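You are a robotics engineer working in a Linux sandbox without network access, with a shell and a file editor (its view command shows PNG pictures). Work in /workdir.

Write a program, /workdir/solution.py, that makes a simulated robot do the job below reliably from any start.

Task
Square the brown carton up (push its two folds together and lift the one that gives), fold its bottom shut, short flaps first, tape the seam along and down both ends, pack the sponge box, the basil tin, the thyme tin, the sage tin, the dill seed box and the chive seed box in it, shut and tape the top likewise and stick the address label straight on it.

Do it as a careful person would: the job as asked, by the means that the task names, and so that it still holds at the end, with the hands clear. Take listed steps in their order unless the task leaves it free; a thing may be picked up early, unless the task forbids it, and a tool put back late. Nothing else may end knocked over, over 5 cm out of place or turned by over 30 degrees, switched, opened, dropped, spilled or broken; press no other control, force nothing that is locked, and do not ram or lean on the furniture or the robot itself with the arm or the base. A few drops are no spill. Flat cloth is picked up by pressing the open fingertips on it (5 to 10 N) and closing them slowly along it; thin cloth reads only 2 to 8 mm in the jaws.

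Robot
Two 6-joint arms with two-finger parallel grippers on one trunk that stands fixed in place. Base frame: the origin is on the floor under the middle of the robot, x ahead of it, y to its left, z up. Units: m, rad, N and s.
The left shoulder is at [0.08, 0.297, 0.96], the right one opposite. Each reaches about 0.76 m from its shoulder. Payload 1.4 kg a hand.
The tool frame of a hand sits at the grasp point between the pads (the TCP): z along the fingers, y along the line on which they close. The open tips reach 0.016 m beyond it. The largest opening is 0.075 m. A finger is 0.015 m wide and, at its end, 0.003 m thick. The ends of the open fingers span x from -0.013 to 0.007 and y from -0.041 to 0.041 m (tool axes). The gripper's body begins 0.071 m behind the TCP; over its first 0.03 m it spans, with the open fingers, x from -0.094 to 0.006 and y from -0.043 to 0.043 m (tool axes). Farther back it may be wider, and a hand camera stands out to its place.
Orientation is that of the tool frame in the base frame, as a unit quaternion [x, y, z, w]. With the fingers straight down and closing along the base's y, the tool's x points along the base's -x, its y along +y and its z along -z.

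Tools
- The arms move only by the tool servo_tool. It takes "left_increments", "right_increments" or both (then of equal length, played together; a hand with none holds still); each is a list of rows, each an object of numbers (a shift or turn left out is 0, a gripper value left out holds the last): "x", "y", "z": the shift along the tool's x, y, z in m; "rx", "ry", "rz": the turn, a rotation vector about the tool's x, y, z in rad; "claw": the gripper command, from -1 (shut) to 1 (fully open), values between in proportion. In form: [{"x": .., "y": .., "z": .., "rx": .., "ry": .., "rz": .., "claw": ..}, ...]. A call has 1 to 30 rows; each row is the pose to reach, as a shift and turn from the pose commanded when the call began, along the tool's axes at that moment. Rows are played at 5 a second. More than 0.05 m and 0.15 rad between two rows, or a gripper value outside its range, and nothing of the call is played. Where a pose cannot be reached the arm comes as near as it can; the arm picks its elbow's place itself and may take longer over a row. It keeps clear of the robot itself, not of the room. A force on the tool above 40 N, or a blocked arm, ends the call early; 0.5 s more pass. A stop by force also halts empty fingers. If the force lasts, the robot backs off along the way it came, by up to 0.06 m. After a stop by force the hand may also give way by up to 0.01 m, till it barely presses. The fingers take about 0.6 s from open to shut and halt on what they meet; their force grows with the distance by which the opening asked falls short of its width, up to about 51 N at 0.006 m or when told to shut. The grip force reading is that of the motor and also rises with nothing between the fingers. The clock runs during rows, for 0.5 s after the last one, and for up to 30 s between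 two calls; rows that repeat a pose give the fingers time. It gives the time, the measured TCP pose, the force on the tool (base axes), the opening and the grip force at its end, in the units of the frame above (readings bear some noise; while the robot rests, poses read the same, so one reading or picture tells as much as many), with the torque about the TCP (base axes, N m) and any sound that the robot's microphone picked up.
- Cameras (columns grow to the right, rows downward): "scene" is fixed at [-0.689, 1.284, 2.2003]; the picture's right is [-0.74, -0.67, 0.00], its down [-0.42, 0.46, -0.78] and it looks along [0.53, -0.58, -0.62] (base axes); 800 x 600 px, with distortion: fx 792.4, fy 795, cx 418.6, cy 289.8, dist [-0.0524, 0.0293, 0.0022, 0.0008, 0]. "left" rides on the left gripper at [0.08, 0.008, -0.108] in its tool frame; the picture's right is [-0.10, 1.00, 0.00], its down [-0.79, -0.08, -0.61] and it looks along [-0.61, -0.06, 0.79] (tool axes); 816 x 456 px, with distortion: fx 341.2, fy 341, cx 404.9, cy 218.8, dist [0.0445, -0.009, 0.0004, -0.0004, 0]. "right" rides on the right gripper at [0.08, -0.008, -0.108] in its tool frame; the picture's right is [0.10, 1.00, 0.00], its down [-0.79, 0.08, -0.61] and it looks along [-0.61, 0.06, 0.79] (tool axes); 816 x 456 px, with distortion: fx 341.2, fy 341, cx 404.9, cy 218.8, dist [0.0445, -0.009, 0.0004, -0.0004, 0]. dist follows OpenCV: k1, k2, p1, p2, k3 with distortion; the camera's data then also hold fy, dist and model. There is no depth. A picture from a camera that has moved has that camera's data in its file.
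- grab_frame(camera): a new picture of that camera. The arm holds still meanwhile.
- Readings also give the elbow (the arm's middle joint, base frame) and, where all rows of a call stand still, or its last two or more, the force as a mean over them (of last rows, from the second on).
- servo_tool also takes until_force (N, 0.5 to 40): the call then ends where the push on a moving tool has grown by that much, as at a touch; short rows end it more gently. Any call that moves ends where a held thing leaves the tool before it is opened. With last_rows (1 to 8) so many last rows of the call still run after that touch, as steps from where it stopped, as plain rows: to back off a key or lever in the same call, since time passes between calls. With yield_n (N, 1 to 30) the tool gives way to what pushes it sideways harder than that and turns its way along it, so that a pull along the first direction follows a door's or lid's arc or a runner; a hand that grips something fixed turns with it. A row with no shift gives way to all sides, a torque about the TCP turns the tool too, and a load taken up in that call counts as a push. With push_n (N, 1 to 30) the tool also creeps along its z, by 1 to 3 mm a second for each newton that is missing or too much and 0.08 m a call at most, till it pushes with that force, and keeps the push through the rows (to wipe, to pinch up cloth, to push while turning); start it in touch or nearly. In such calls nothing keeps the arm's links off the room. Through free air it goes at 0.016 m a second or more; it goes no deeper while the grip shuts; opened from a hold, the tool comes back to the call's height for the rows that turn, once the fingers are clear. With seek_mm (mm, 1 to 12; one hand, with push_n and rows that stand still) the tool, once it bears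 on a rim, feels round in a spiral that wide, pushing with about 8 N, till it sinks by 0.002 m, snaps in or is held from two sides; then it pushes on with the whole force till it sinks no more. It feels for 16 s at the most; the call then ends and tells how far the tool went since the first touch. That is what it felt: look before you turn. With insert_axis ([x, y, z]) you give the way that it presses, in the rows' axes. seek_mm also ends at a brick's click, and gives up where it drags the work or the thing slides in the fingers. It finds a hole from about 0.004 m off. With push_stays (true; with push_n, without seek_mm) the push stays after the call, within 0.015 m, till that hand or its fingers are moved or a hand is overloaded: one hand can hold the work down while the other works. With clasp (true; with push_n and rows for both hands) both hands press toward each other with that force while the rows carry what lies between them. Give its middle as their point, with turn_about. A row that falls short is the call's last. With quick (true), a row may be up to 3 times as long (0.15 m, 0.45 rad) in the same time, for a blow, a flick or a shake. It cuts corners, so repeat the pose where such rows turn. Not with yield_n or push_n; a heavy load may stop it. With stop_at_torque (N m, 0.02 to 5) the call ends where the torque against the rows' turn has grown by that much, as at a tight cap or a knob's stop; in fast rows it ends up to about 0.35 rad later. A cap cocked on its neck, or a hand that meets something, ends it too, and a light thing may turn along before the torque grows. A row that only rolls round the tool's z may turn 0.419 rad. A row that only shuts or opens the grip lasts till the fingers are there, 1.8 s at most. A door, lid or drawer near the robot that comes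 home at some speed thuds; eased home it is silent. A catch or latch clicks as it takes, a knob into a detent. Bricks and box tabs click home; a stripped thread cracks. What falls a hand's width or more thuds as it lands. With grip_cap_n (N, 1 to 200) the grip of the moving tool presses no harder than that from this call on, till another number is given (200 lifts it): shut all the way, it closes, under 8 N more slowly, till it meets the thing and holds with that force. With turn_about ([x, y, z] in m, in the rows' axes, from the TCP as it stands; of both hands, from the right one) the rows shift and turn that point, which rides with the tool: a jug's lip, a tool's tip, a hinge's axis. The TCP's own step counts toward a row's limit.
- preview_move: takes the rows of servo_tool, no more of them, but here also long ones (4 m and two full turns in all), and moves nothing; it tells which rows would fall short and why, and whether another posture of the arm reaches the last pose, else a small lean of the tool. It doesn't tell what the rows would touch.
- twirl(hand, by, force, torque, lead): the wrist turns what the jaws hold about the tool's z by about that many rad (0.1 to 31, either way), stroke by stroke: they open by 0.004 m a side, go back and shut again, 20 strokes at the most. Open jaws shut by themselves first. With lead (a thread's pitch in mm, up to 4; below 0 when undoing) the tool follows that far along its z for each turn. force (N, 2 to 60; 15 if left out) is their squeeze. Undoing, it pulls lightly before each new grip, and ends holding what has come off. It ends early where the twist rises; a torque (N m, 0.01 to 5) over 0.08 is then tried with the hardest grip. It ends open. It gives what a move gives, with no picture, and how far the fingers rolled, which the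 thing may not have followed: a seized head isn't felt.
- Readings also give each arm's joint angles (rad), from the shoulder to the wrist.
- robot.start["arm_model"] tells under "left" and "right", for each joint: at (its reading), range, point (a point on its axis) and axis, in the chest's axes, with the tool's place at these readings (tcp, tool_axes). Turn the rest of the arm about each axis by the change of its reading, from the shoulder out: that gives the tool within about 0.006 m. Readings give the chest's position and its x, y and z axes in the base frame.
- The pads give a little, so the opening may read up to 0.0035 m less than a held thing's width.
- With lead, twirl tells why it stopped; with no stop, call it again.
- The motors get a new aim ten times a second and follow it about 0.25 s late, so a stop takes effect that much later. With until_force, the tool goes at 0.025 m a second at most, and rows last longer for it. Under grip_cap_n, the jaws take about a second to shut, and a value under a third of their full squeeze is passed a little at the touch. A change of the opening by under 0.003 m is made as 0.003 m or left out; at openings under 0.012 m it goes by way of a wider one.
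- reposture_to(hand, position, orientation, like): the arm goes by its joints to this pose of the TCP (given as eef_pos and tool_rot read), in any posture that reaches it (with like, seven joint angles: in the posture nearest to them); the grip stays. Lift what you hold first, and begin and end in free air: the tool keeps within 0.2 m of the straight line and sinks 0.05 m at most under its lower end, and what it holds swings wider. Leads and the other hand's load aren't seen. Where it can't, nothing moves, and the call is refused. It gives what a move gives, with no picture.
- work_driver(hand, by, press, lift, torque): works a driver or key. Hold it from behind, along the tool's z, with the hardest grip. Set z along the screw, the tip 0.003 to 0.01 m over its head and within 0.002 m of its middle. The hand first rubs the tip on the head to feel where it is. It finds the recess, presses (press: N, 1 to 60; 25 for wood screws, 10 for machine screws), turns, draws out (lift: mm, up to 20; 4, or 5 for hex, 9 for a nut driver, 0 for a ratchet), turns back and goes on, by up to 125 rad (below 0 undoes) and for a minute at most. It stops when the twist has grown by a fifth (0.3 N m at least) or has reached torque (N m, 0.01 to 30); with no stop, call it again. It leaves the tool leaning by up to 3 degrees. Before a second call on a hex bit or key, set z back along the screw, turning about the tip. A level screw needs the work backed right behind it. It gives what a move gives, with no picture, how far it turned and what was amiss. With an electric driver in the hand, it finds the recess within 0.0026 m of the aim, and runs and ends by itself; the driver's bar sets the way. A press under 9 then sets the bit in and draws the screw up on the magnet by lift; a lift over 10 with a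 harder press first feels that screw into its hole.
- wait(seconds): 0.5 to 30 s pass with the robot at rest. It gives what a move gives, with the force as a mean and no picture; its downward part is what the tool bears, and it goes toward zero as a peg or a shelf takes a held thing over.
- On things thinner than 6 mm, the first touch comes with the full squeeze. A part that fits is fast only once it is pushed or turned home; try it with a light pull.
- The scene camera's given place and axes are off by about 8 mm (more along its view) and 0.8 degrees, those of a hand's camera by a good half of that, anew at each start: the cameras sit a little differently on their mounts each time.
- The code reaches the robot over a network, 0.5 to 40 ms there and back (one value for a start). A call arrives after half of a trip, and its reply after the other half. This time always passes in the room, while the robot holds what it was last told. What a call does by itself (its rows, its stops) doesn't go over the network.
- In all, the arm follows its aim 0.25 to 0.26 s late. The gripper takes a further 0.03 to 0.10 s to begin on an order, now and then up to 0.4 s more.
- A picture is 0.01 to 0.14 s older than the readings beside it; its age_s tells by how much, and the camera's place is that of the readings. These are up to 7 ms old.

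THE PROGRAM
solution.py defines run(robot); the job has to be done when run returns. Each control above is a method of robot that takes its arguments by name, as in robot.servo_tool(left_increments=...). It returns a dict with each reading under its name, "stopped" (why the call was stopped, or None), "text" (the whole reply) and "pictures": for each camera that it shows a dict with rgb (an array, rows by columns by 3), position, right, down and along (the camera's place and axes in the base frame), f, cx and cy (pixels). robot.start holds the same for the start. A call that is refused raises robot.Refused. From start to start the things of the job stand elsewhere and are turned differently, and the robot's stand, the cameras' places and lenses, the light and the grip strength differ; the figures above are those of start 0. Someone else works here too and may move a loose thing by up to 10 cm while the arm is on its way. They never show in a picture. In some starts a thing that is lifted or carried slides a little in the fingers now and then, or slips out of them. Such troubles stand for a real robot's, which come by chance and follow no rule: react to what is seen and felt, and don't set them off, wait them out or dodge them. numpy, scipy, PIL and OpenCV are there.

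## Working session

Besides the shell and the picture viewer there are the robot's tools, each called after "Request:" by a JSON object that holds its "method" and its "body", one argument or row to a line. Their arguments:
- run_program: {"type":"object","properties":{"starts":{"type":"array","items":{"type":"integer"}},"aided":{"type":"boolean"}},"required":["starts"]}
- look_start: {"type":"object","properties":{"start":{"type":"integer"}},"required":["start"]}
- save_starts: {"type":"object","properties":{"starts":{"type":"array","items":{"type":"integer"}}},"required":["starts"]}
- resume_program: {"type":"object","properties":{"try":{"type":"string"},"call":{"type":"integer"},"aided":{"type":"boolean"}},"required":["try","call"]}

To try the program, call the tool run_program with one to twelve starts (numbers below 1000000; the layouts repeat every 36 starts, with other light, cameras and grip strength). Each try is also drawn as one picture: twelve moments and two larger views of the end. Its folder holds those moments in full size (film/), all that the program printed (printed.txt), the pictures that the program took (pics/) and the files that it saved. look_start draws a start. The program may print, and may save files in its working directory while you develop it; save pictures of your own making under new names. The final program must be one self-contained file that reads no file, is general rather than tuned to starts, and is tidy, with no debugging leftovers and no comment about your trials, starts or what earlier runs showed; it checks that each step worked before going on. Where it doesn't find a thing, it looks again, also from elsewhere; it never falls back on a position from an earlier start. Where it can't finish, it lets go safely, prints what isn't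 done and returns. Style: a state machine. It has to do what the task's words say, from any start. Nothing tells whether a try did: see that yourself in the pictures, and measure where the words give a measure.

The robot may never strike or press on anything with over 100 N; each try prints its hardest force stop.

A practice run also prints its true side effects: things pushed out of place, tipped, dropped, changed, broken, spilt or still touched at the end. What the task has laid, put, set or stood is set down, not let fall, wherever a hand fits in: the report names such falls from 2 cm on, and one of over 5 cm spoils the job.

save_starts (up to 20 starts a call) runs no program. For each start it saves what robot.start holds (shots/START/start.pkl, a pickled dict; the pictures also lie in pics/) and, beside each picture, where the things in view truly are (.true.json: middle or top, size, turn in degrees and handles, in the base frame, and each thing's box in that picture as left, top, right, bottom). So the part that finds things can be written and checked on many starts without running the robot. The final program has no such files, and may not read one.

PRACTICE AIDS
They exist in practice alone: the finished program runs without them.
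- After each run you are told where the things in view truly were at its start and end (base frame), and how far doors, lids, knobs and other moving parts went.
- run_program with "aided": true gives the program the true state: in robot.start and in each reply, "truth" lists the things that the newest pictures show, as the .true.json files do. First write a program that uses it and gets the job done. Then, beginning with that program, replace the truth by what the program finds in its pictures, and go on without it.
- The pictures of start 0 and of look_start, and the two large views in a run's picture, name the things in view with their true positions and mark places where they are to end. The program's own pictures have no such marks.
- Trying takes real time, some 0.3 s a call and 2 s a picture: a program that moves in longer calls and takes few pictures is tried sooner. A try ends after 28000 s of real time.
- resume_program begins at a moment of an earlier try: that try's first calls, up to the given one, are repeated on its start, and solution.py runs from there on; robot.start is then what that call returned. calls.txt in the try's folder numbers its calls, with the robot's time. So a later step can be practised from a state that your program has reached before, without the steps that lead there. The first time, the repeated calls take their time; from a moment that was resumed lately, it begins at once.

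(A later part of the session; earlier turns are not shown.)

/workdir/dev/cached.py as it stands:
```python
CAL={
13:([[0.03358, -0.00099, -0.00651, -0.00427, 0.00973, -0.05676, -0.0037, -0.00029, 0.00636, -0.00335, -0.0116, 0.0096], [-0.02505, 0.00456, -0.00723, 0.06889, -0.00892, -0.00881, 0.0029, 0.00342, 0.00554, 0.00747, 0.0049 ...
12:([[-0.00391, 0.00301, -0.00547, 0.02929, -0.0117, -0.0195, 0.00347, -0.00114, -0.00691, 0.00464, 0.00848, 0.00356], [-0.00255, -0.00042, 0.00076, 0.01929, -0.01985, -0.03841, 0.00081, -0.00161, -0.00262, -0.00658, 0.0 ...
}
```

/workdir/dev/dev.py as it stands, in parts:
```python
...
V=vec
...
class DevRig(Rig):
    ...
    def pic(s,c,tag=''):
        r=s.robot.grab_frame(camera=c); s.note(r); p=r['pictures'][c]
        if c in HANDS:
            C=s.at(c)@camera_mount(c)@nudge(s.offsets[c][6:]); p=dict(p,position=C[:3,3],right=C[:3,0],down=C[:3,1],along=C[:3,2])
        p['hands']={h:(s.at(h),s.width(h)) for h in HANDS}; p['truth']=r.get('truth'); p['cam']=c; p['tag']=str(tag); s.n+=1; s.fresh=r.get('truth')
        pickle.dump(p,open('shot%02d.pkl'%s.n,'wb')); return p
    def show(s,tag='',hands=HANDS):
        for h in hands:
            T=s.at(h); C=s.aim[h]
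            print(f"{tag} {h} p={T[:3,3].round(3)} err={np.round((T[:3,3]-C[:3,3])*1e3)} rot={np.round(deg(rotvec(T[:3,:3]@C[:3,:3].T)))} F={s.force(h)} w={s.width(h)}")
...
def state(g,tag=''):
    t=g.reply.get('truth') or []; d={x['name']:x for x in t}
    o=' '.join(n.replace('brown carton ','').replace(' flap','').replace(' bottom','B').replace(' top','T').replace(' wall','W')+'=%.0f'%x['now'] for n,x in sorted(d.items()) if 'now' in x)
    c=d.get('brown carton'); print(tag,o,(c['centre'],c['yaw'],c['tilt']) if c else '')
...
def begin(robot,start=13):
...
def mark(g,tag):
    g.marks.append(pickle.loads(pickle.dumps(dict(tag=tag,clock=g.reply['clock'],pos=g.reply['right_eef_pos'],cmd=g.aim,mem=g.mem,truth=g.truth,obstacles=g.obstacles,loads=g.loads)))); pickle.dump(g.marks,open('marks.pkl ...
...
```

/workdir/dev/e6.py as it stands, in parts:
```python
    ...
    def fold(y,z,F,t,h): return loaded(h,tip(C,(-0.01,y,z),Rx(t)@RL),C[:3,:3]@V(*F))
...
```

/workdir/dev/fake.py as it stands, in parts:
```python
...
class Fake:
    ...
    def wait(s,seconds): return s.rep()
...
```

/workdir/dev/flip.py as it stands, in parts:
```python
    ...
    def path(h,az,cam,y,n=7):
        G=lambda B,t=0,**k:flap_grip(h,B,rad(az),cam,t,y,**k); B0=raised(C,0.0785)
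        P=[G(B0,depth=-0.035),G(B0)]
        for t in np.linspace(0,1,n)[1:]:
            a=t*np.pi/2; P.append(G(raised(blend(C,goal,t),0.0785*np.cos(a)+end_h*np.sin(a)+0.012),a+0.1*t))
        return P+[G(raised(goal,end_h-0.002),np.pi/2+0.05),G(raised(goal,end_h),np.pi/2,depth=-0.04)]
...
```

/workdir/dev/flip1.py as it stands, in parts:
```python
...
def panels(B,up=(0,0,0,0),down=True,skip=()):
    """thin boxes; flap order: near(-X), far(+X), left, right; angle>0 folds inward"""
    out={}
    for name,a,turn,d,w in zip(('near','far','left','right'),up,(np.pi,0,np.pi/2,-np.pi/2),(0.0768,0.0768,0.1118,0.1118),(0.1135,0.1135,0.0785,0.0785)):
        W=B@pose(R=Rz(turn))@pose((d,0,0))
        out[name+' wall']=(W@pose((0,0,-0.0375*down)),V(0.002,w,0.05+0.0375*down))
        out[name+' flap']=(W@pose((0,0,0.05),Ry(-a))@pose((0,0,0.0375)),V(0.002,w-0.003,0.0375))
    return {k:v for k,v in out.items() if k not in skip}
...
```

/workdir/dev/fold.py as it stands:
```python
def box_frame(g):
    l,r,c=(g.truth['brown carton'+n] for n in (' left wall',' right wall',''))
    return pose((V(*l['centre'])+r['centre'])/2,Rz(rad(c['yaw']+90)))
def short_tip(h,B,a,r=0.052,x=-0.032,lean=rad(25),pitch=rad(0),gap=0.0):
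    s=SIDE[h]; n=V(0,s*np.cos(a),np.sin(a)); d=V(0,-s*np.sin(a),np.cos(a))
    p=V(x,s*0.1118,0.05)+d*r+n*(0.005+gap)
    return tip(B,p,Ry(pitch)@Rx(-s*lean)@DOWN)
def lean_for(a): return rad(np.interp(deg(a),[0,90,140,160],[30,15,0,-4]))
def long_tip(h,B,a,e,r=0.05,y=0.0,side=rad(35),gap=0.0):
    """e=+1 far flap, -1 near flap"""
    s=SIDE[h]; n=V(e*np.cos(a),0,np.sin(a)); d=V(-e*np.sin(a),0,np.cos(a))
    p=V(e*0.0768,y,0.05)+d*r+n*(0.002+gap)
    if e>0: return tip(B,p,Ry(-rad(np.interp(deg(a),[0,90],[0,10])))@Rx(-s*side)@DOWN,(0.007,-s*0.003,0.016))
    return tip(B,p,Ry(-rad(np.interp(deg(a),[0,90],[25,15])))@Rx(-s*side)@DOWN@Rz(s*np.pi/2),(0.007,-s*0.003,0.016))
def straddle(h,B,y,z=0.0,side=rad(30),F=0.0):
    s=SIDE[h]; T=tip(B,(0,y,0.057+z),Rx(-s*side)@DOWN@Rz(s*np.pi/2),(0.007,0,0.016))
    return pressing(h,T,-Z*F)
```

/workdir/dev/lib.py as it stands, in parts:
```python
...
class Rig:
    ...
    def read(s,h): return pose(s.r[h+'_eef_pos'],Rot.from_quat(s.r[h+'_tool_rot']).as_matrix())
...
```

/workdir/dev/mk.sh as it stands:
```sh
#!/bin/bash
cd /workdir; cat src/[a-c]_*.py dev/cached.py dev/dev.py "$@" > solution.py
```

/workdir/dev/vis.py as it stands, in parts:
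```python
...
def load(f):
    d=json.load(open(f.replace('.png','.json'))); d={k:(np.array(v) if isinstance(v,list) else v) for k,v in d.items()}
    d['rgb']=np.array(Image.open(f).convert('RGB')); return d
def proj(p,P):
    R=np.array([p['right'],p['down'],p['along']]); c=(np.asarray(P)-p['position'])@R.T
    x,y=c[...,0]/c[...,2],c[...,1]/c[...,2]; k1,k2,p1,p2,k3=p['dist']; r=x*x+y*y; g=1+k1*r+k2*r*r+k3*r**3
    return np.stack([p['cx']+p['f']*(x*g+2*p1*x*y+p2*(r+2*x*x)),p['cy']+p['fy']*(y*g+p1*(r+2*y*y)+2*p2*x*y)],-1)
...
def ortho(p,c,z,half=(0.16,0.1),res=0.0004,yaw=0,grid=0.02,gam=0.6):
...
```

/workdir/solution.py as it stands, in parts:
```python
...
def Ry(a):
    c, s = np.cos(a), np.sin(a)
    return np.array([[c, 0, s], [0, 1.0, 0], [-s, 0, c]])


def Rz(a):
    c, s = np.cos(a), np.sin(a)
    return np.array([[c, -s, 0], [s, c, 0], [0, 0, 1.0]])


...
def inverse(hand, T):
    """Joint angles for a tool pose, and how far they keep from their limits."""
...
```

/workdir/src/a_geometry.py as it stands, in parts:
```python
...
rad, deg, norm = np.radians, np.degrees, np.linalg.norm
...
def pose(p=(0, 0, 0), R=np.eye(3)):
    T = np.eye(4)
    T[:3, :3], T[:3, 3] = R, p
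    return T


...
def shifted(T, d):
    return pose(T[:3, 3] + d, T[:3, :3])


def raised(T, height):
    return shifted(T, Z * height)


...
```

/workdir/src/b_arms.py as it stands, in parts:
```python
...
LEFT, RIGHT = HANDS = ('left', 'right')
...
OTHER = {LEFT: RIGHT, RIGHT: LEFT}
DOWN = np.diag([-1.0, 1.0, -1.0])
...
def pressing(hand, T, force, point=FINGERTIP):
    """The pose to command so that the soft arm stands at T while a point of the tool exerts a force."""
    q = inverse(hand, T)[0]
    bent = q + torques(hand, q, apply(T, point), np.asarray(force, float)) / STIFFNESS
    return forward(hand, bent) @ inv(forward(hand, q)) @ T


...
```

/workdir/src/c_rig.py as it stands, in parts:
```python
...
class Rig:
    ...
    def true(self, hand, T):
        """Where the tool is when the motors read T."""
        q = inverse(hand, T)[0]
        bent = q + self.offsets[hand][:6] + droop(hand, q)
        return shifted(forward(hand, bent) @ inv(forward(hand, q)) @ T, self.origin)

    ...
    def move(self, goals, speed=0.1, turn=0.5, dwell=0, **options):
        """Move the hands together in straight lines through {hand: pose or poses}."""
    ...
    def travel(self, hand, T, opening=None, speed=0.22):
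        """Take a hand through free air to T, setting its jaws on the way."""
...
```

```bash
cd /workdir; cat >> dev/fold.py <<'EOF'
def fold_long(g,B,M=0.27,r=0.061):
    R=B[:3,:3]; side=rad(45)
    def push(a): return M/r*min(1,a/12)*V(np.cos(rad(a)),0,-np.sin(rad(a)))
    def near(a,F,gap=0): return pressing(RIGHT,long_tip(RIGHT,B,rad(a),-1,r=r-0.012*a/90,y=-0.012*a/90,side=side,gap=gap),R@F)
    def far(a,F,rr,gap=0): return pressing(LEFT,long_tip(LEFT,B,rad(a),1,r=rr,y=0.012*a/90,side=side,gap=gap),R@(F*(-1,1,1)))
    g.travel(LEFT,far(0,0*X,0.04,0.02),0); g.travel(RIGHT,near(0,0*X,0.02),0)
    for A in ((0,6,12,20),(30,45),(60,75,90)):
        g.move({RIGHT:[near(a,push(a)) for a in A],LEFT:[far(1.6*push(a)[0],push(a)*(1,0,0),0.04) for a in A]},speed=0.04,dwell=1); state(g,A[-1]); g.show()
    g.move({RIGHT:near(90,-12*Z),LEFT:far(0,0*X,r,0.005)},speed=0.04,dwell=1); state(g,'anchor'); g.show()
    for A in ((0,6,12,20),(30,45),(60,75,90)):
        g.move({RIGHT:[near(90,-12*Z+0.5*push(a)*(1,0,0)) for a in A],LEFT:[far(a,push(a),r-0.012*a/90) for a in A]},speed=0.04,dwell=1); state(g,A[-1]); g.show()
    g.move({RIGHT:near(90,-8*Z),LEFT:far(90,-8*Z,r-0.012)},speed=0.04,dwell=1); g.robot.wait(seconds=7); state(g,'held')
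    A=(80,65,50,35); g.move({RIGHT:[near(a,0*X) for a in A],LEFT:[far(a,0*X,r-0.012*a/90) for a in A]},speed=0.05,dwell=1); state(g,'free')
EOF
cat > dev/e13.py <<'EOF'
def run(robot):
    g=begin(robot); B=box_frame(g); g.obstacles.update(panels(B,(0,0,1.5,1.5))); g.move({h:raised(g.aim[h],0.03) for h in HANDS})
    fold_long(g,B); g.pic('scene'); B=box_frame(g); g.obstacles.update(panels(B,(0.9,0.9,1.5,1.5))); mark(g,'long')
EOF
dev/mk.sh dev/flip1.py dev/fold.py dev/e13.py; python dev/fake.py 045_start13 short 2>&1 | cut -c1-160 | grep -v "backB\|frontB\| p=" | head -5; grep -n "92.7" runs/045_start13/calls.txt
```

```text
 resumed 045 short
MARK long 120.50000000000001
clock 120.50000000000001 cpu 0.5925216674804688
43:43 92.7 s servo_tool
```

Request:
{"method": "resume_program", "body": {
  "try": "045_start13",
  "call": 43,
  "aided": true
}}

```text
start 13: the program ran to its end; ended at 129 s after 14 calls; force stops 0; side effects: none; picture: runs/047_start13/film.png
truly, at the start (base frame, m): brown carton middle [0.397, 0.074, 0.742], turned -80.0 degrees; sponge box middle [0.458, 0.271, 0.77], turned 175.0 degrees; brown carton inside top [0.353, 0.067, 0.818], turned -80.0 degrees; basil tin middle [0.385, 0.453, 0.765], turned 164.0 degrees; thyme tin middle [0.373, 0.366, 0.765], turned 172.0 degrees; sage tin middle [0.361, 0.279, 0.765], turned -180.0 degrees; dill seed box middle [0.482, 0.442, 0.761], turned 169.0 degrees; chive seed box middle [0.471, 0.36, 0.761], turned 172.0 degrees; address label middle [0.402, -0.449, 0.824], turned -90.0 degrees; brown carton front bottom flap middle [0.309, 0.059, 0.742], turned to 0.0 degrees (shut 90.0, open 0.0); brown carton left bottom flap middle [0.307, 0.094, 0.748], turned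 to 0.0 degrees (shut 90.0, open 0.0); brown carton back bottom flap middle [0.334, -0.089, 0.751], turned to 0.0 degrees (shut 90.0, open 0.0); goods board middle [0.423, 0.359, 0.744], turned 172.0 degrees; brown carton left wall middle [0.391, 0.109, 0.748], turned to 2.0 degrees (shut 90.0, open 0.0); brown carton back wall middle [0.422, -0.074, 0.751], turned to 178.0 degrees (shut 90.0, open 0.0); brown carton left top flap middle [0.474, 0.123, 0.748], turned to 0.0 degrees (shut 90.0, open 0.0)
truly, at the end (base frame, m): brown carton middle [0.3, -0.034, 0.866], turned -78.0 degrees; sponge box middle [0.458, 0.272, 0.77], turned 175.0 degrees; brown carton inside top [0.375, -0.019, 0.911], turned -78.0 degrees; basil tin middle [0.385, 0.453, 0.765], turned 164.0 degrees; thyme tin middle [0.373, 0.366, 0.765], turned 172.0 degrees; sage tin middle [0.362, 0.279, 0.765], turned -180.0 degrees; dill seed box middle [0.482, 0.442, 0.761], turned 170.0 degrees; chive seed box middle [0.471, 0.361, 0.761], turned 172.0 degrees; address label middle [0.402, -0.449, 0.824], turned -90.0 degrees; brown carton back bottom flap middle [0.451, -0.01, 0.955], turned to 1.5 degrees (shut 90.0, open 0.0); brown carton front bottom flap middle [0.329, -0.029, 0.942], turned to 49.2 degrees (shut 90.0, open 0.0); brown carton right bottom flap middle [0.393, -0.094, 0.91], turned to 94.4 degrees (shut 90.0, open 0.0); brown carton left bottom flap middle [0.36, 0.05, 0.914], turned to 89.0 degrees (shut 90.0, open 0.0); brown carton back wall middle [0.452, -0.01, 0.866], turned to 92.6 degrees (shut 90.0, open 0.0); brown carton right wall middle [0.399, -0.132, 0.866], turned to 87.4 degrees (shut 90.0, open 0.0); brown carton left wall middle [0.354, 0.088, 0.866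], turned to 87.4 degrees (shut 90.0, open 0.0)
truly, parts that move: brown carton front bottom flap turns from 90 (shut) to 0 (open) degrees: 0 at the start, -1.5 to 90.3 on the way, 49.2 at the end; brown carton left bottom flap turns from 90 (shut) to 0 (open) degrees: 0 at the start, 0 to 142 on the way, 89 at the end; brown carton back bottom flap turns from 90 (shut) to 0 (open) degrees: 0 at the start, -1.5 to 6.8 on the way, 1.5 at the end; brown carton left wall turns from 90 (shut) to 0 (open) degrees: 2 at the start, 2 to 89 on the way, 87.4 at the end; brown carton back wall turns from 90 (shut) to 0 (open) degrees: 178 at the start, 91 to 178 on the way, 92.6 at the end; brown carton left top flap turns from 90 (shut) to 0 (open) degrees: 0 at the start, 0 to 0 on the way, 0 at the end; brown carton right bottom flap turns from 90 (shut) to 0 (open) degrees: -0 at the start, -0 to 151.2 on the way, 94.4 at the end; brown carton right wall turns from 90 (shut) to 0 (open) degrees: 81.9 at the start, 81.9 to 89 on the way, 87.4 at the end
 resumed 045 short
20 backB=7 backW=92 frontB=19 leftB=86 leftW=88 rightB=91 rightW=88 ([0.368, -0.016, 0.866], -77.0, 90)
 left p=[0.509 0.029 0.965] err=[16.  3. -2.] rot=[ 1. -4.  1.] F=[-1.9  2.7 -2.7] w=0.0
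 right p=[ 0.374 -0.025  0.988] err=[-15.   0.  -4.] rot=[0. 4. 1.] F=[-9.4 -2.4  1. ] w=0.0
45 backB=7 backW=91 frontB=42 leftB=87 leftW=89 rightB=91 rightW=89 ([0.369, -0.016, 0.866], -77.0, 90)
 left p=[0.51  0.028 0.964] err=[13.  2. -2.] rot=[ 1. -3.  1.] F=[-0.5  2.6 -3. ] w=0.0
 right p=[ 0.394 -0.023  0.975] err=[-10.   5.   4.] rot=[2. 2. 1.] F=[-6.4 -0.7  3. ] w=0.0
90 backB=2 backW=91 frontB=87 leftB=90 leftW=89 rightB=91 rightW=89 ([0.369, -0.016, 0.866], -77.0, 90)
 left p=[0.515 0.028 0.963] err=[ 2. -0. -3.] rot=[ 0. -1.  0.] F=[ 8.6 -1.4  1.8] w=0.0
 right p=[ 0.404 -0.025  0.936] err=[ 3. 11. 11.] rot=[ 4. -2.  1.] F=[-1.4  0.3  8. ] w=0.0
anchor backB=2 backW=91 frontB=90 leftB=90 leftW=89 rightB=91 rightW=89 ([0.369, -0.016, 0.866], -77.0, 90)
 left p=[0.52  0.029 0.986] err=[1. 0. 0.] rot=[ 0. -0.  1.] F=[-7.8  1.  -2.7] w=0.0
 right p=[ 0.406 -0.03   0.931] err=[16. 21. 22.] rot=[ 7. -5.  3.] F=[-2.  -0.2 12.3] w=0.0
20 backB=1 backW=91 frontB=61 leftB=88 leftW=89 rightB=91 rightW=89 ([0.314, -0.024, 0.866], -83.0, 90)
 left p=[0.476 0.026 0.976] err=[-0. -0. -2.] rot=[0. 0. 0.] F=[ 6.3 -0.9  1. ] w=0.0
 right p=[ 0.406 -0.044  0.918] err=[5. 5. 6.] rot=[ 2. -2.  1.] F=[-4.  -0.8  1.7] w=0.0
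45 backB=2 backW=92 frontB=64 leftB=89 leftW=88 rightB=94 rightW=88 ([0.308, -0.029, 0.866], -81.0, 90)
 left p=[0.458 0.029 0.956] err=[-0.  1. -2.] rot=[-0.  0.  0.] F=[ 6.3 -0.8  0.1] w=0.0
 right p=[ 0.401 -0.046  0.915] err=[3. 4. 3.] rot=[ 1. -1.  1.] F=[2.6 0.8 2. ] w=0.0
90 backB=2 backW=93 frontB=65 leftB=89 leftW=87 rightB=96 rightW=87 ([0.3, -0.034, 0.866], -79.0, 90)
 left p=[0.456 0.036 0.916] err=[ 0. -1. -1.] rot=[-0.  0.  0.] F=[ 4.3 -0.6  1.4] w=0.0
 right p=[ 0.394 -0.049  0.912] err=[4. 3. 2.] rot=[ 1. -1.  0.] F=[5.2 3.  2.3] w=0.0
held backB=2 backW=93 frontB=62 leftB=89 leftW=87 rightB=95 rightW=87 ([0.3, -0.034, 0.866], -78.0, 90)
free backB=2 backW=93 frontB=49 leftB=89 leftW=87 rightB=94 rightW=87 ([0.3, -0.034, 0.866], -78.0, 90)
MARK long 129.2
```

```bash
cd /workdir; python - <<'EOF'
s=open('/workdir/dev/fold.py').read()
s=s[:s.index('def fold_long')]+'''def fold_long(g,B,M=0.27,r=0.061):
    R=B[:3,:3]; side=rad(45); E={LEFT:1,RIGHT:-1}
    def at(h,a,rr,F=0*X,gap=0): return pressing(h,long_tip(h,B,rad(a),E[h],r=rr,side=side,gap=gap),R@(F*(-E[h],1,1)))
    def push(a): return M/r*min(1,a/12)*V(np.cos(rad(a)),0,-np.sin(rad(a))-0.3)
    radius=lambda a:r-0.01*a/90
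    for h in (RIGHT,LEFT):
        o=OTHER[h]; stop=0.035 if h==RIGHT else -0.015
        if h==RIGHT: g.travel(o,at(o,0,stop,gap=0.02),0); g.travel(h,at(h,0,r,gap=0.02),0)
        else: g.move({o:[at(o,0,0.03,gap=0.02),at(o,0,stop,gap=0.02)],h:[at(h,0,r,gap=0.015)]})
        for A in ((0,6,12,20),(30,45),(60,75,90)):
            g.move({h:[at(h,a,radius(a),push(a)) for a in A],o:[at(o,1.6*push(a)[0]*(stop>0),stop,push(a)*(1,0,0)) for a in A]},speed=0.04,dwell=1); state(g,A[-1]); g.show()
        g.move({h:at(h,90,radius(90),-8*Z),o:at(o,0,stop,gap=0.003)},speed=0.04,dwell=1); g.robot.wait(seconds=7); state(g,'held')
        g.move({h:[at(h,a,radius(a)) for a in (80,65,50,35,20)]},speed=0.06,dwell=1); state(g,'free')
'''
open('/workdir/dev/fold.py','w').write(s)
EOF
cat > dev/e13.py <<'EOF'
def run(robot):
    g=begin(robot); B=box_frame(g); g.obstacles.update(panels(B,(0,0,1.5,1.5))); g.move({h:raised(g.aim[h],0.03) for h in HANDS})
    fold_long(g,B); B=box_frame(g); g.obstacles.update(panels(B,(0.9,0.9,1.5,1.5)))
    g.move({RIGHT:shifted(g.aim[RIGHT],V(-0.02,-0.02,0.02)),LEFT:raised(g.aim[LEFT],0.02)})
    g.travel(RIGHT,pose((0.33,-0.25,0.98),DOWN)); g.travel(LEFT,straddle(LEFT,B,0.02,0.07),0.075); g.pic('scene'); mark(g,'long')
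    g.move({LEFT:straddle(LEFT,B,0.02,0.01)},speed=0.05); state(g); g.show('',[LEFT])
    g.move({LEFT:straddle(LEFT,B,0.02,0,F=10)},speed=0.05,dwell=2); state(g); g.show('',[LEFT]); g.pic('scene'); g.pic(LEFT); mark(g,'held')
    T=g.aim[LEFT]
    for d in (0.01,0.02,0.03,0.045,0.06,0): g.move({LEFT:shifted(T,-B[:3,1]*d)},speed=0.03,dwell=3); state(g,d); g.show('',[LEFT])
EOF
dev/mk.sh dev/flip1.py dev/fold.py dev/e13.py; python dev/fake.py 045_start13 short 2>&1 | cut -c1-160 | grep -v "backB\|frontB\| p=" | head -5
```

```text
 resumed 045 short
MARK long 135.40000000000003
MARK held 138.60000000000002
clock 149.6 cpu 1.0059020519256592
```

Request:
{"method": "resume_program", "body": {
  "try": "045_start13",
  "call": 43,
  "aided": true
}}

```text
start 13: the program ran to its end; ended at 167 s after 30 calls; force stops 0; side effects: carton back bottom is still touched; carton front bottom is still touched; picture: runs/048_start13/film.png
truly, at the start (base frame, m): brown carton middle [0.397, 0.074, 0.742], turned -80.0 degrees; sponge box middle [0.458, 0.271, 0.77], turned 175.0 degrees; brown carton inside top [0.353, 0.067, 0.818], turned -80.0 degrees; basil tin middle [0.385, 0.453, 0.765], turned 164.0 degrees; thyme tin middle [0.373, 0.366, 0.765], turned 172.0 degrees; sage tin middle [0.361, 0.279, 0.765], turned -180.0 degrees; dill seed box middle [0.482, 0.442, 0.761], turned 169.0 degrees; chive seed box middle [0.471, 0.36, 0.761], turned 172.0 degrees; address label middle [0.402, -0.449, 0.824], turned -90.0 degrees; brown carton front bottom flap middle [0.309, 0.059, 0.742], turned to 0.0 degrees (shut 90.0, open 0.0); brown carton left bottom flap middle [0.307, 0.094, 0.748], turned to 0.0 degrees (shut 90.0, open 0.0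); brown carton back bottom flap middle [0.334, -0.089, 0.751], turned to 0.0 degrees (shut 90.0, open 0.0); goods board middle [0.423, 0.359, 0.744], turned 172.0 degrees; brown carton left wall middle [0.391, 0.109, 0.748], turned to 2.0 degrees (shut 90.0, open 0.0); brown carton back wall middle [0.422, -0.074, 0.751], turned to 178.0 degrees (shut 90.0, open 0.0); brown carton left top flap middle [0.474, 0.123, 0.748], turned to 0.0 degrees (shut 90.0, open 0.0)
truly, at the end (base frame, m): brown carton middle [0.366, -0.023, 0.866], turned -78.0 degrees; sponge box middle [0.458, 0.272, 0.77], turned 175.0 degrees; brown carton inside top [0.441, -0.007, 0.911], turned -78.0 degrees; basil tin middle [0.385, 0.453, 0.765], turned 164.0 degrees; sage tin middle [0.362, 0.279, 0.765], turned -180.0 degrees; dill seed box middle [0.482, 0.442, 0.761], turned 170.0 degrees; chive seed box middle [0.471, 0.361, 0.761], turned 172.0 degrees; address label middle [0.402, -0.449, 0.824], turned -90.0 degrees; brown carton back bottom flap middle [0.48, -0.005, 0.922], turned to 83.0 degrees (shut 90.0, open 0.0); brown carton front bottom flap middle [0.403, -0.015, 0.92], turned to 84.9 degrees (shut 90.0, open 0.0); brown carton left bottom flap middle [0.425, 0.062, 0.913], turned to 89.7 degrees (shut 90.0, open 0.0); brown carton right bottom flap middle [0.459, -0.082, 0.913], turned to 91.0 degrees (shut 90.0, open 0.0); brown carton back wall middle [0.517, 0.003, 0.866], turned to 92.6 degrees (shut 90.0, open 0.0); brown carton right wall middle [0.466, -0.119, 0.866], turned to 87.4 degrees (shut 90.0, open 0.0); brown carton front top flap middle [0.367, -0.023, 0.778], turned to 1.2 degrees (shut 90.0, open 0.0); brown carton right top flap middle [0.465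, -0.119, 0.782], turned to -0.0 degrees (shut 90.0, open 0.0)
truly, parts that move: brown carton front bottom flap turns from 90 (shut) to 0 (open) degrees: 0 at the start, -1.5 to 90.3 on the way, 84.9 at the end; brown carton left bottom flap turns from 90 (shut) to 0 (open) degrees: 0 at the start, 0 to 90.2 on the way, 89.7 at the end; brown carton back bottom flap turns from 90 (shut) to 0 (open) degrees: 0 at the start, -1.5 to 90.3 on the way, 83 at the end; brown carton left wall turns from 90 (shut) to 0 (open) degrees: 2 at the start, 2 to 2 on the way, 2 at the end; brown carton back wall turns from 90 (shut) to 0 (open) degrees: 178 at the start, 91.1 to 178 on the way, 92.6 at the end; brown carton left top flap turns from 90 (shut) to 0 (open) degrees: 0 at the start, 0 to 0 on the way, 0 at the end; brown carton right wall turns from 90 (shut) to 0 (open) degrees: 87.4 at the start, 87.4 to 88.9 on the way, 87.4 at the end; brown carton right top flap turns from 90 (shut) to 0 (open) degrees: -0 at the start, -0 to -0 on the way, -0 at the end
.  1.] F=[-1.9 -1.8  2.4] w=0.0
45 backB=34 backW=92 frontB=52 frontT=3 leftB=89 rightT=-0 rightW=88 ([0.366, -0.017, 0.866], -78.0, 90)
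 left p=[0.483 0.02  0.968] err=[25. -5. 12.] rot=[-2. -6.  1.] F=[8.7 1.  6.6] w=0.0
 right p=[ 0.351 -0.027  0.915] err=[-15.  -3. -10.] rot=[-1.  4.  1.] F=[-5.9 -1.8  1.6] w=0.0
90 backB=90 backT=0 backW=92 frontB=52 frontT=3 leftB=90 rightW=88 ([0.366, -0.017, 0.866], -78.0, 90)
 left p=[0.464 0.017 0.929] err=[  9. -10.  16.] rot=[-4. -2. -0.] F=[4.6 0.7 7. ] w=0.0
 right p=[ 0.349 -0.027  0.915] err=[-3. -0. -2.] rot=[0. 1. 0.] F=[-4.9 -2.4 -0.7] w=0.0
held backB=90 backT=0 backW=92 frontB=52 frontT=3 leftB=90 rightW=88 ([0.366, -0.017, 0.866], -78.0, 90)
free backB=53 backW=93 frontB=52 frontT=2 leftB=89 rightT=-0 rightW=87 ([0.366, -0.017, 0.866], -78.0, 90)
MARK long 152.0
 backB=62 backT=1 frontB=68 frontT=1 leftB=89 rightB=91 rightT=-0 rightW=87 ([0.367, -0.017, 0.866], -78.0, 90)
 left p=[0.434 0.017 0.953] err=[ 0. -2.  3.] rot=[-0. -0.  0.] F=[ 2.1 -1.   6.5] w=0.075
 backB=79 backT=1 frontB=82 frontT=1 leftB=90 rightB=91 rightT=-0 rightW=87 ([0.367, -0.017, 0.866], -78.0, 90)
 left p=[0.434 0.019 0.94 ] err=[ 12. -13.  12.] rot=[-4. -3. -0.] F=[-0.6 -0.4  9.4] w=0.0747
MARK held 155.3
0.01 backB=83 backW=93 frontB=85 frontT=1 leftB=90 rightB=91 rightT=-0 rightW=87 ([0.367, -0.017, 0.866], -78.0, 90)
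 left p=[0.433 0.016 0.938] err=[ 9. -7. 10.] rot=[-2. -2. -1.] F=[-4.1  4.   9.1] w=0.0745
0.02 backB=86 backW=93 frontB=88 frontT=1 leftB=90 rightB=91 rightT=-0 rightW=87 ([0.367, -0.017, 0.866], -78.0, 90)
 left p=[0.433 0.014 0.936] err=[6. 1. 8.] rot=[-0. -2. -0.] F=[-4.7  5.7  7.8] w=0.0747
0.03 backB=89 backW=93 frontB=90 frontT=1 leftB=90 rightB=91 rightT=-0 rightW=87 ([0.368, -0.023, 0.866], -78.0, 90)
 left p=[0.433 0.008 0.934] err=[5. 5. 7.] rot=[ 1. -1.  0.] F=[-4.5  6.3  9.6] w=0.075
0.045 backB=89 backW=93 frontB=90 frontT=1 leftB=90 rightB=91 rightT=-0 rightW=87 ([0.371, -0.038, 0.866], -77.0, 90)
 left p=[ 0.435 -0.008  0.934] err=[4. 4. 7.] rot=[ 0. -1.  0.] F=[-4.   6.5  9.3] w=0.075
0.06 backB=89 backW=93 frontB=89 frontT=1 leftB=90 rightB=91 rightT=-0 rightW=87 ([0.374, -0.053, 0.866], -77.0, 90)
 left p=[ 0.439 -0.023  0.935] err=[4. 4. 7.] rot=[ 0. -1.  0.] F=[-5.3  6.1  8.2] w=0.075
0 backB=83 backW=93 frontB=85 frontT=1 leftB=90 rightB=91 rightT=-0 rightW=87 ([0.366, -0.023, 0.866], -78.0, 90)
 left p=[0.433 0.015 0.938] err=[ 11. -17.  10.] rot=[-5. -3. -1.] F=[ 3.9 -5.5  7.5] w=0.075
```

```bash
cd /workdir
grep -n "152.0\|155.3" runs/048_start13/calls.txt; cat dev/gun.py; python -c "
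import json;d=json.load(open('shots/13/pics/'+[f for f in __import__('os').listdir('shots/13/pics') if 'right.true' in f][0]));print([x for x in (d if isinstance(d,list) else d['things']) if 'gun' in x['name']])"; ls runs/028_start13/*.pkl
```

```text
62:62 152.0 s servo_tool
63:63 152.0 s grab_frame
65:65 155.3 s servo_tool
ROLLER=V(0.141,-0.050,0); GUN_MASS_AT=V(0.035,0,-0.005); GUN_WEIGHT=V(0,0,2.9)
GR=pose((-0.068,-0.017,0.0),Ry(-0.55)@DOWN)
GL=pose((-0.1,-0.017,0.0),aim(V(0,0,1),V(1,0,0)))
PASS=pose((0.40,0.005,1.23),aim((0.22,-0.93,0.28),(0.94,0.13,-0.32)))
def back(T,d): return T@pose((0,0,-d))
def carry(h,G,H): return loaded(h,G@H,GUN_WEIGHT,apply(inv(H),GUN_MASS_AT))
def inhand(g,h,tag):
    t=[x for x in g.r['truth'] if x['name']=='green tape gun']
    if not t: g.pic('scene'); t=[x for x in g.shots[-1]['truth'] if x['name']=='green tape gun']
    if not t: print(tag,'not seen'); return
    t=t[0]; G=g.at(h)@inv(GR if h=='right' else GL)
    print(tag,h,'centre',(apply(inv(G),t['centre'])*1e3).round(1),'handle',(apply(inv(G),t['handles'][0])*1e3).round(1),'tilt',t['tilt'],round(deg(np.arccos(G[2,2])),1),g.width(h))
def take_gun(g,G):
    T=G@GR
    g.go(right=shifted(T,V(-0.01,0,0.1)),joint=True,claw={'right':0.4}); g.go(right=[shifted(T,V(-0.01,0,0.04)),T],v=0.05,dwell=1)
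    g.claw('right',-1,5); inhand(g,'right','grip')
    g.go(right=[carry('right',shifted(G,V(0,0,z)),GR) for z in (0.01,0.15)],v=0.1)
    g.go(right=carry('right',PASS,GR),left=back(PASS@GL,0.09),joint=True,claw={'left':0.6},v=0.2)
    G=g.at('right')@inv(GR)
    g.go(left=G@GL,v=0.06,dwell=1); g.claw('left',-1,5)
    g.go(left=carry('left',G,GL),right=G@GR); g.claw('right',0.6,4)
    g.go(right=back(G@GR,0.09),v=0.1)
def gunpose(g,C,p,a,F=(0,0,0)):
    """roller centre at p (frame C); travel -Y; a = lean of the handle toward travel"""
    R=Rz(np.pi)@Rx(-a)@np.column_stack([(0,0,-1),(0,-1,0),(-1,0,0)]); H=g.mem.get('GL',GL)
    G=C@pose(p,R)@pose(-ROLLER); T=G@H
    return carry('left',G,H)@inv(T)@loaded('left',T,C[:3,:3]@V(*F),apply(inv(H),ROLLER))
def roller(g,C): return apply(inv(C)@g.at('left')@inv(g.mem.get('GL',GL)),ROLLER)
def true_grasp(g,h):
    t=[x for x in g.r['truth'] if x['name']=='green tape gun']
    if not t: g.pic('scene'); t=[x for x in g.shots[-1]['truth'] if x['name']=='green tape gun']
    t=t[0]; H=GR if h=='right' else GL; G=g.at(h)@inv(H)
    c,k=apply(inv(G),t['centre']),apply(inv(G),t['handles'][0]); a=np.arctan2((k-c)[2],-(k-c)[0])
    print(h,'centre',(c*1e3).round(1),'pivot',round(deg(a),1))
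    return inv(pose(c,Ry(a)))@H
[]
runs/028_start13/marks.pkl
runs/028_start13/shot01.pkl
runs/028_start13/shot02.pkl
runs/028_start13/shot03.pkl
runs/028_start13/shot04.pkl
```

```bash
cd /workdir; cat dev/vis.py dev/sm.py; python - <<'EOF'
import cv2,glob
im=cv2.imread(glob.glob('/workdir/shots/13/pics/*right.png')[0]); print(im.shape)
EOF
```

```text
import json,numpy as np,cv2
from PIL import Image
def load(f):
    d=json.load(open(f.replace('.png','.json'))); d={k:(np.array(v) if isinstance(v,list) else v) for k,v in d.items()}
    d['rgb']=np.array(Image.open(f).convert('RGB')); return d
def proj(p,P):
    R=np.array([p['right'],p['down'],p['along']]); c=(np.asarray(P)-p['position'])@R.T
    x,y=c[...,0]/c[...,2],c[...,1]/c[...,2]; k1,k2,p1,p2,k3=p['dist']; r=x*x+y*y; g=1+k1*r+k2*r*r+k3*r**3
    return np.stack([p['cx']+p['f']*(x*g+2*p1*x*y+p2*(r+2*x*x)),p['cy']+p['fy']*(y*g+p1*(r+2*y*y)+2*p2*x*y)],-1)
def ray(p,uv):
    K=np.array([[p['f'],0,p['cx']],[0,p['fy'],p['cy']],[0,0,1]])
    n=cv2.undistortPoints(np.array(uv,float).reshape(-1,1,2),K,p['dist']).reshape(-1,2)
    return np.c_[n,np.ones(len(n))]@np.array([p['right'],p['down'],p['along']])
def onz(p,uv,z):
    d=ray(p,uv); return p['position']+d*((z-p['position'][2])/d[:,2])[:,None]
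def ortho(p,c,z,half=(0.16,0.1),res=0.0004,yaw=0,grid=0.02,gam=0.6):
    a=np.arange(half[0],-half[0],-res); b=np.arange(half[1],-half[1],-res); A,B=np.meshgrid(a,b,indexing='ij')
    P=np.stack([c[0]+A*np.cos(yaw)-B*np.sin(yaw),c[1]+A*np.sin(yaw)+B*np.cos(yaw),A*0+z],-1)
    uv=proj(p,P).astype('f4'); im=cv2.remap(p['rgb'],uv[...,0],uv[...,1],cv2.INTER_CUBIC)
    im=((im/255.)**gam*255).astype('uint8').copy()
    if grid:
      for g in np.arange(-20,21)*grid:
        i=int(round((half[0]-g)/res)); j=int(round((half[1]-g)/res))
        if 0<=i<len(a): im[i,::3]=(0,255,255); cv2.putText(im,'%d'%round(g*1e3),(2,i),0,0.35,(255,255,255))
        if 0<=j<len(b): im[::3,j]=(0,255,255); cv2.putText(im,'%d'%round(g*1e3),(j,10),0,0.35,(255,255,255))
    return im
import pickle
def shot(run,k): return pickle.load(open(f'/workdir/runs/{run}/shot{k:02d}.pkl','rb'))
def plane(p,O,A,B,ra,rb,res=0.0005,grid=0.02,gam=0.5):
    """columns along A (ra), rows along B (rb)"""
    a=np.arange(*ra,res); b=np.arange(*rb,res); Bb,Aa=np.meshgrid(b,a,indexing='ij')
    uv=proj(p,O+Aa[...,None]*A+Bb[...,None]*B).astype('f4'); im=cv2.remap(p['rgb'],uv[...,0],uv[...,1],cv2.INTER_CUBIC)
    im=((im/255.)**gam*255).astype('uint8').copy()
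    for g in (np.arange(-30,31)*grid if grid else []):
        i=int(round((g-rb[0])/res)); j=int(round((g-ra[0])/res))
        if 0<=i<len(b): im[i,::4]=(0,255,255); cv2.putText(im,'%d'%round(g*1e3),(2,i),0,0.35,(255,255,0))
        if 0<=j<len(a): im[::4,j]=(0,255,255); cv2.putText(im,'%d'%round(g*1e3),(j,10),0,0.35,(255,255,0))
    return im
import sys; sys.path.insert(0,'/workdir/dev')
from vis import *
import glob,argparse
from PIL import ImageDraw
a=argparse.ArgumentParser(); a.add_argument('run'); a.add_argument('ks',nargs='*',type=int); a.add_argument('-c',type=int,default=2); a.add_argument('-s',type=float,default=1.0); a.add_argument('-g',type=float,default=0.7); a.add_argument('-crop',type=int,nargs=4)
a=a.parse_args()
a.run='' if a.run=='.' else a.run
run=sorted(glob.glob(f'/workdir/runs/{a.run}*'))[-1].split('/')[-1]
ks=a.ks or sorted(int(f.split('shot')[-1][:-4]) for f in glob.glob(f'/workdir/runs/{run}/shot*.pkl'))
import os; os.path.exists('/tmp/m.png') and os.remove('/tmp/m.png')
ims=[]
for k in ks:
    p=shot(run,k); im=Image.fromarray((255*(p['rgb']/255.)**a.g).astype('uint8'))
    if p['cam']!='scene':
        if p['down'][2]>0: im=im.rotate(180)
    elif a.crop: im=im.crop(a.crop); im=im.resize((int(im.width*456/im.height),456),Image.BICUBIC)
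    else: im=im.resize((608,456),Image.LANCZOS)
    im=im.resize((int(im.width*a.s),int(im.height*a.s)),Image.LANCZOS); ImageDraw.Draw(im).text((3,3),f"{k} {p['cam']} {p.get('tag','')}",fill=(255,255,0)); ims.append(im)
w=max(i.width for i in ims); h=max(i.height for i in ims); W=Image.new('RGB',(w*a.c,h*((len(ims)+a.c-1)//a.c)))
for i,im in enumerate(ims): W.paste(im,((i%a.c)*w,(i//a.c)*h))
W.save('/tmp/m.png')
(456, 816, 3)
```

```bash
cd /workdir; python - <<'EOF'
import sys; sys.path.insert(0,'dev')
from vis import *
import glob,os
# find best right-hand view of the gun on the table
best=[]
for f in glob.glob('runs/*start13/pics/*right.png')+glob.glob('shots/*/pics/*right.png'):
    t=f.replace('.png','.true.json')
    if not os.path.exists(t): continue
    d=json.load(open(t)); d=d if isinstance(d,list) else d.get('things',[])
    for x in d:
        if 'gun' in x['name']:
            b=x.get('box'); best.append(((b[2]-b[0])*(b[3]-b[1]),f,x))
best.sort(key=lambda x:-x[0])
for b in best[:4]: print(b)
EOF
python dev/sm.py 028_start13 -c 2 -s 0.7
```

```text
(no output)
```

View /tmp/m.png

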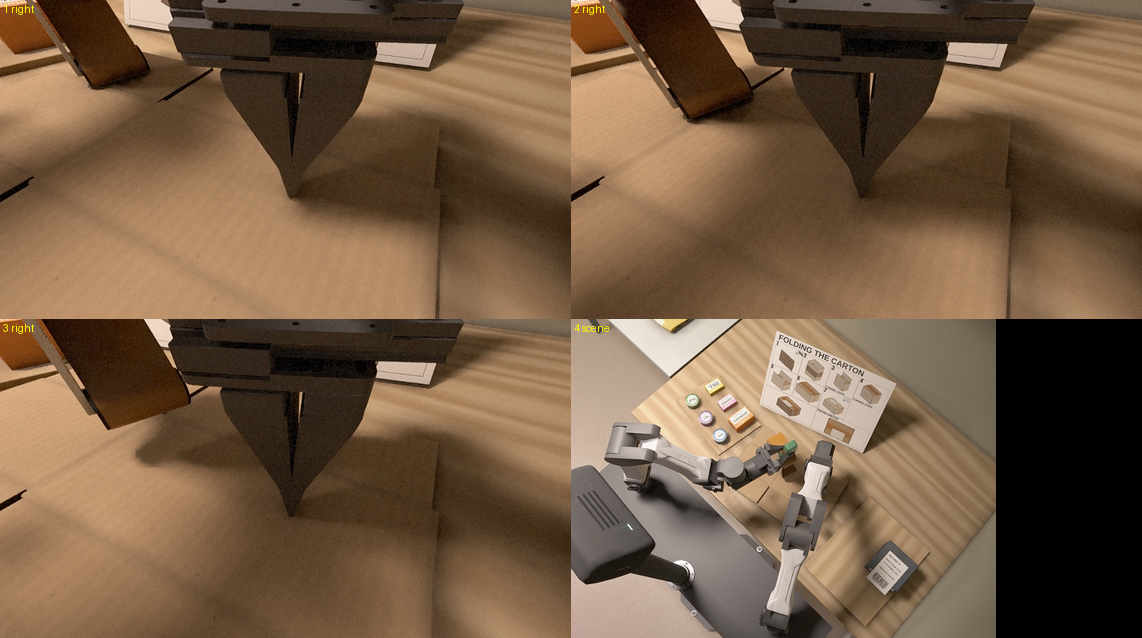

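```bash
cd /workdir; python - <<'EOF'
import sys; sys.path.insert(0,'dev')
from vis import *
import glob,os
best=[]
for f in glob.glob('runs/0[012]*start13/shot*.pkl'):
    p=pickle.load(open(f,'rb'))
    if p.get('cam')=='scene' or 'position' not in p: continue
    t=[x for x in (p.get('truth') or []) if 'gun' in x['name']]
    if t and abs(t[0]['centre'][2]-0.778)<0.003:
        uv=proj(p,np.array([[0.55,-0.36,0.78],[0.45,-0.3,0.8],[0.3,-0.33,0.78]])); 
        if (uv[:2]>10).all() and (uv[:2,0]<800).all() and (uv[:2,1]<446).all(): best.append((round(np.linalg.norm(p['position']-[0.53,-0.35,0.78]),3),f,p['position'].round(2),uv.round()))
best.sort(key=lambda x:x[0])
for b in best[:5]: print(b[:3])
ims=[ortho(pickle.load(open(b[1],'rb')),(0.407+0.06,-0.313),0.803,half=(0.12,0.09),res=0.0005,gam=0.5) for b in best[:3]]
Image.fromarray(np.hstack(ims)).save('/tmp/m.png')
EOF
```

```text
(np.float64(0.225), 'runs/017_start13/shot01.pkl', array([ 0.42, -0.33,  0.98]))
(np.float64(0.251), 'runs/006_start13/shot01.pkl', array([ 0.32, -0.22,  0.84]))
(np.float64(0.295), 'runs/024_start13/shot01.pkl', array([ 0.24, -0.33,  0.84]))
(np.float64(0.3), 'runs/017_start13/shot03.pkl', array([ 0.26, -0.33,  0.9 ]))
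(np.float64(0.338), 'runs/017_start13/shot02.pkl', array([ 0.25, -0.23,  0.93]))
```

View /tmp/m.png

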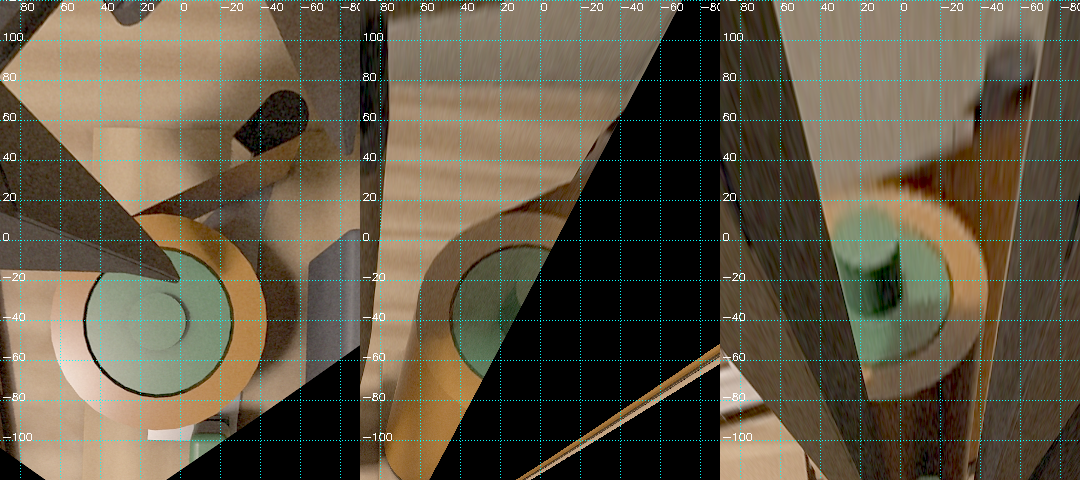

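```bash
cd /workdir; cat > dev/gun2.py <<'EOF'
ROLLER=V(0.141,-0.050,0); GUN_MASS_AT=V(0.035,0,-0.005); GUN_WEIGHT=V(0,0,2.9)
def gun_grasp(gx,beta,rev):
    """tool in the gun's frame; beta>0: tool points toward the nose"""
    return pose((gx,-0.017,0.0),Ry(-beta)@DOWN@Rz(np.pi*rev))
def gun_at(S,u,z,lean):
    """S: seam frame (X travel, Z up, origin on the top's middle); roller centre at (u,0,z)"""
    return S@pose((u,0,z),Ry(lean)@np.column_stack([-Z,-X,Y]))@pose(-ROLLER)
EOF
dev/mk.sh dev/gun2.py; cat > /tmp/t1.py <<'EOF'
import sys,os; sys.path.insert(0,'/workdir')
from solution import *
print(np.linalg.det(gun_at(np.eye(4),0,0,0)[:3,:3]))
def ranges(H,S,u,z):
    L=np.arange(-40,91,10); ok=[l for l in L if inverse(RIGHT,gun_at(S,u,z,rad(l))@H)[1]>0.06]
    return f'{min(ok):3d}..{max(ok):2d}' if ok else '   --  '
for rev,gx,beta in ((0,-0.068,30),(0,-0.11,0),(0,-0.11,30),(0,-0.11,50),(0,-0.11,-20),(1,-0.10,0),(1,-0.10,-30),(1,-0.06,-30)):
    H=gun_grasp(gx,rad(beta),rev); print('rev',rev,gx,beta)
    for psi in range(60,300,20):
        row=[[ranges(H,pose((0.42,0.0,zt),Rz(rad(psi))),u,z) for u,z in ((-0.125,-0.04),(-0.11,0.012),(0,0.012),(0.11,0.012),(0.125,-0.04))] for zt in (0.923,0.85)]
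        if sum('--' not in r for r in row[0]+row[1])>=8: print('  ',psi,*row[0],'|',*row[1])
EOF
python /tmp/t1.py
```

```text
1.0
rev 0 -0.068 30
   60 -40.. 0 -40..-10 -40..-10 -40..-20 -40..-20 | -40..20 -40..10 -40.. 0 -40..-10 -40..-10
   140  70..80  70..90  80..90  80..90  90..90 |  70..70  70..80  80..80  80..90  90..90
   160  70..80  70..80  70..80  80..80  80..80 |  70..70  70..70  70..70  80..80    --  
   200  30..80  30..90  20..80  10..70   0..60 |  20..80  20..80  10..70   0..60 -10..50
rev 0 -0.11 0
   100  70..90  70..90  70..90  70..90  70..70 |  70..70  70..90  70..90  70..80  70..70
   120  70..80  70..90  70..90  70..90  70..90 |    --    70..80  70..90  70..90  70..90
   140  70..70  70..90  70..90  70..90  70..90 |    --    70..70  70..70  70..90  70..70
rev 0 -0.11 30
   60 -40.. 0 -40..-10 -40..-20 -40..-20 -40..-20 | -40..10 -40.. 0 -40..-10 -40..-20 -40..-10
   140  80..80  80..90  80..90  90..90  90..90 |    --    80..80  80..80  90..90  90..90
   160  70..80  70..80  70..80  80..90  80..80 |  70..70  70..70  70..70  80..80    --  
   200  30..80  30..80  20..70  20..70  10..60 |  20..70  30..80  10..70   0..60   0..50
rev 0 -0.11 50
   60 -40..-10 -40..-20 -40..-20 -40..-30 -40..-20 | -40.. 0 -40..-10 -40..-10 -40..-20 -40..-20
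   200  30..80  30..80  30..70  20..60  10..50 |  20..70  30..80  20..60  10..90   0..50
   220  40..80  40..80  40..80    --    90..90 |  30..80  40..80  30..80  40..90  20..90
rev 0 -0.11 -20
   80  60..90  50..90  50..90  40..50  40..40 |  90..90  70..90  50..90  40..50  40..40
   100  60..90  60..90  60..90  60..90  60..90 |    --    90..90  60..90  60..90  60..90
rev 1 -0.1 0
   80 -40..90 -40..90 -40..40 -40..10 -40..10 | -20..90 -40..90 -40..50 -40..20 -40..20
   100 -40..90 -40..90 -40..90 -40..30 -40..40 | -40..90 -40..90 -40..90 -40..40 -40..40
   120 -40..90 -40..90 -40..90 -40..90 -40..90 | -40..70 -40..90 -40..90 -40..90 -40..90
   140 -40..80 -40..90 -40..90 -40..90 -40..90 | -40..60 -40..70 -40..80 -40..90 -40..90
   160 -20..70 -20..80 -40..80 -40..90 -40..80 | -30..60 -30..70 -40..70 -40..70 -40..60
   180   0..70   0..80 -30..70 -40..70 -40..60 | -10..60 -10..70 -40..60 -40..50 -40..40
rev 1 -0.1 -30
   80  60..90  40..90  30..90  20..30  20..30 |  80..90  60..90  40..90  30..40  30..30
   100  60..90 -30..90   0..90  10..90  20..80 |    --    80..90  50..90  30..90  40..70
rev 1 -0.06 -30
   80  80..90  50..90  40..90  20..50  30..40 |  90..90  80..90  50..90  30..50  40..40
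   100  90..90  30..90  30..90  20..90  30..90 |    --      --    60..90  40..90  50..90
```

```bash
cd /workdir; cat > /tmp/t1.py <<'EOF'
import sys,os; sys.path.insert(0,'/workdir')
from solution import *
def worst(H,S):
    return min(inverse(RIGHT,gun_at(S,u,z,rad(l))@H)[1] for u,z,l in ((-0.14,-0.04,0),(-0.125,0.03,0),(-0.05,0.012,20),(0.05,0.012,40),(0.11,0.03,60),(0.125,-0.04,60),(0.14,-0.04,30)))
for gx,beta in ((-0.045,0),(-0.045,15),(-0.045,30),(-0.045,-15)):
    H=gun_grasp(gx,rad(beta),1); print(gx,beta)
    for x in (0.38,0.44,0.5):
        print('  ',x,' | '.join(' '.join('%5.2f'%min(worst(H,pose((x,y,zt),Rz(rad(psi)))) for zt in (0.923,0.85)) for psi in (90,100,110,120,130)) for y in (-0.06,0,0.06)))
EOF
python /tmp/t1.py
```

```text
-0.045 0
   0.38  0.09  0.16  0.27  0.37  0.23 | -0.23  0.20  0.32  0.44  0.38 | -0.81 -0.38  0.08  0.48  0.51
   0.44  0.15  0.36  0.48  0.39  0.24 | -0.40  0.06  0.49  0.51  0.39 | -0.96 -0.50 -0.01  0.50  0.57
   0.5 -0.09  0.40  0.53  0.43  0.27 | -0.62 -0.13  0.38  0.59  0.43 | -1.17 -0.68 -0.16  0.37  0.60
-0.045 15
   0.38 -0.72 -0.01  0.24  0.33  0.42 | -1.38 -0.60 -0.00  0.32  0.42 | -2.05 -1.20 -0.57 -0.01  0.42
   0.44 -0.60 -0.02  0.34  0.45  0.56 | -1.21 -0.58 -0.03  0.43  0.54 | -1.83 -1.16 -0.59 -0.03  0.53
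   0.5 -0.72 -0.16  0.39  0.57  0.67 | -1.27 -0.70 -0.15  0.42  0.66 | -1.84 -1.25 -0.69 -0.13  0.46
-0.045 30
   0.38 -1.76 -1.20 -0.55  0.14  0.29 | -2.34 -1.79 -1.13 -0.41  0.27 | -2.91 -2.38 -1.71 -0.97 -0.26
   0.44 -1.80 -1.11 -0.39  0.29  0.38 | -2.39 -1.72 -0.98 -0.27  0.37 | -2.98 -2.32 -1.57 -0.84 -0.16
   0.5 -1.84 -1.09 -0.38  0.28  0.10 | -2.44 -1.68 -0.95 -0.27  0.06 | -3.04 -2.29 -1.53 -0.82 -0.16
-0.045 -15
   0.38 -0.38 -0.30 -0.26 -0.23 -0.20 | -0.42 -0.29 -0.23 -0.18 -0.13 | -0.43 -0.27 -0.19 -0.12 -0.07
   0.44 -0.27 -0.20 -0.15 -0.10 -0.10 | -0.26 -0.18 -0.12 -0.06 -0.01 | -0.58 -0.15 -0.07 -0.01  0.05
   0.5 -0.15 -0.09 -0.03  0.03 -0.04 | -0.24 -0.06  0.00  0.07  0.10 | -0.79 -0.31  0.04  0.11  0.19
```

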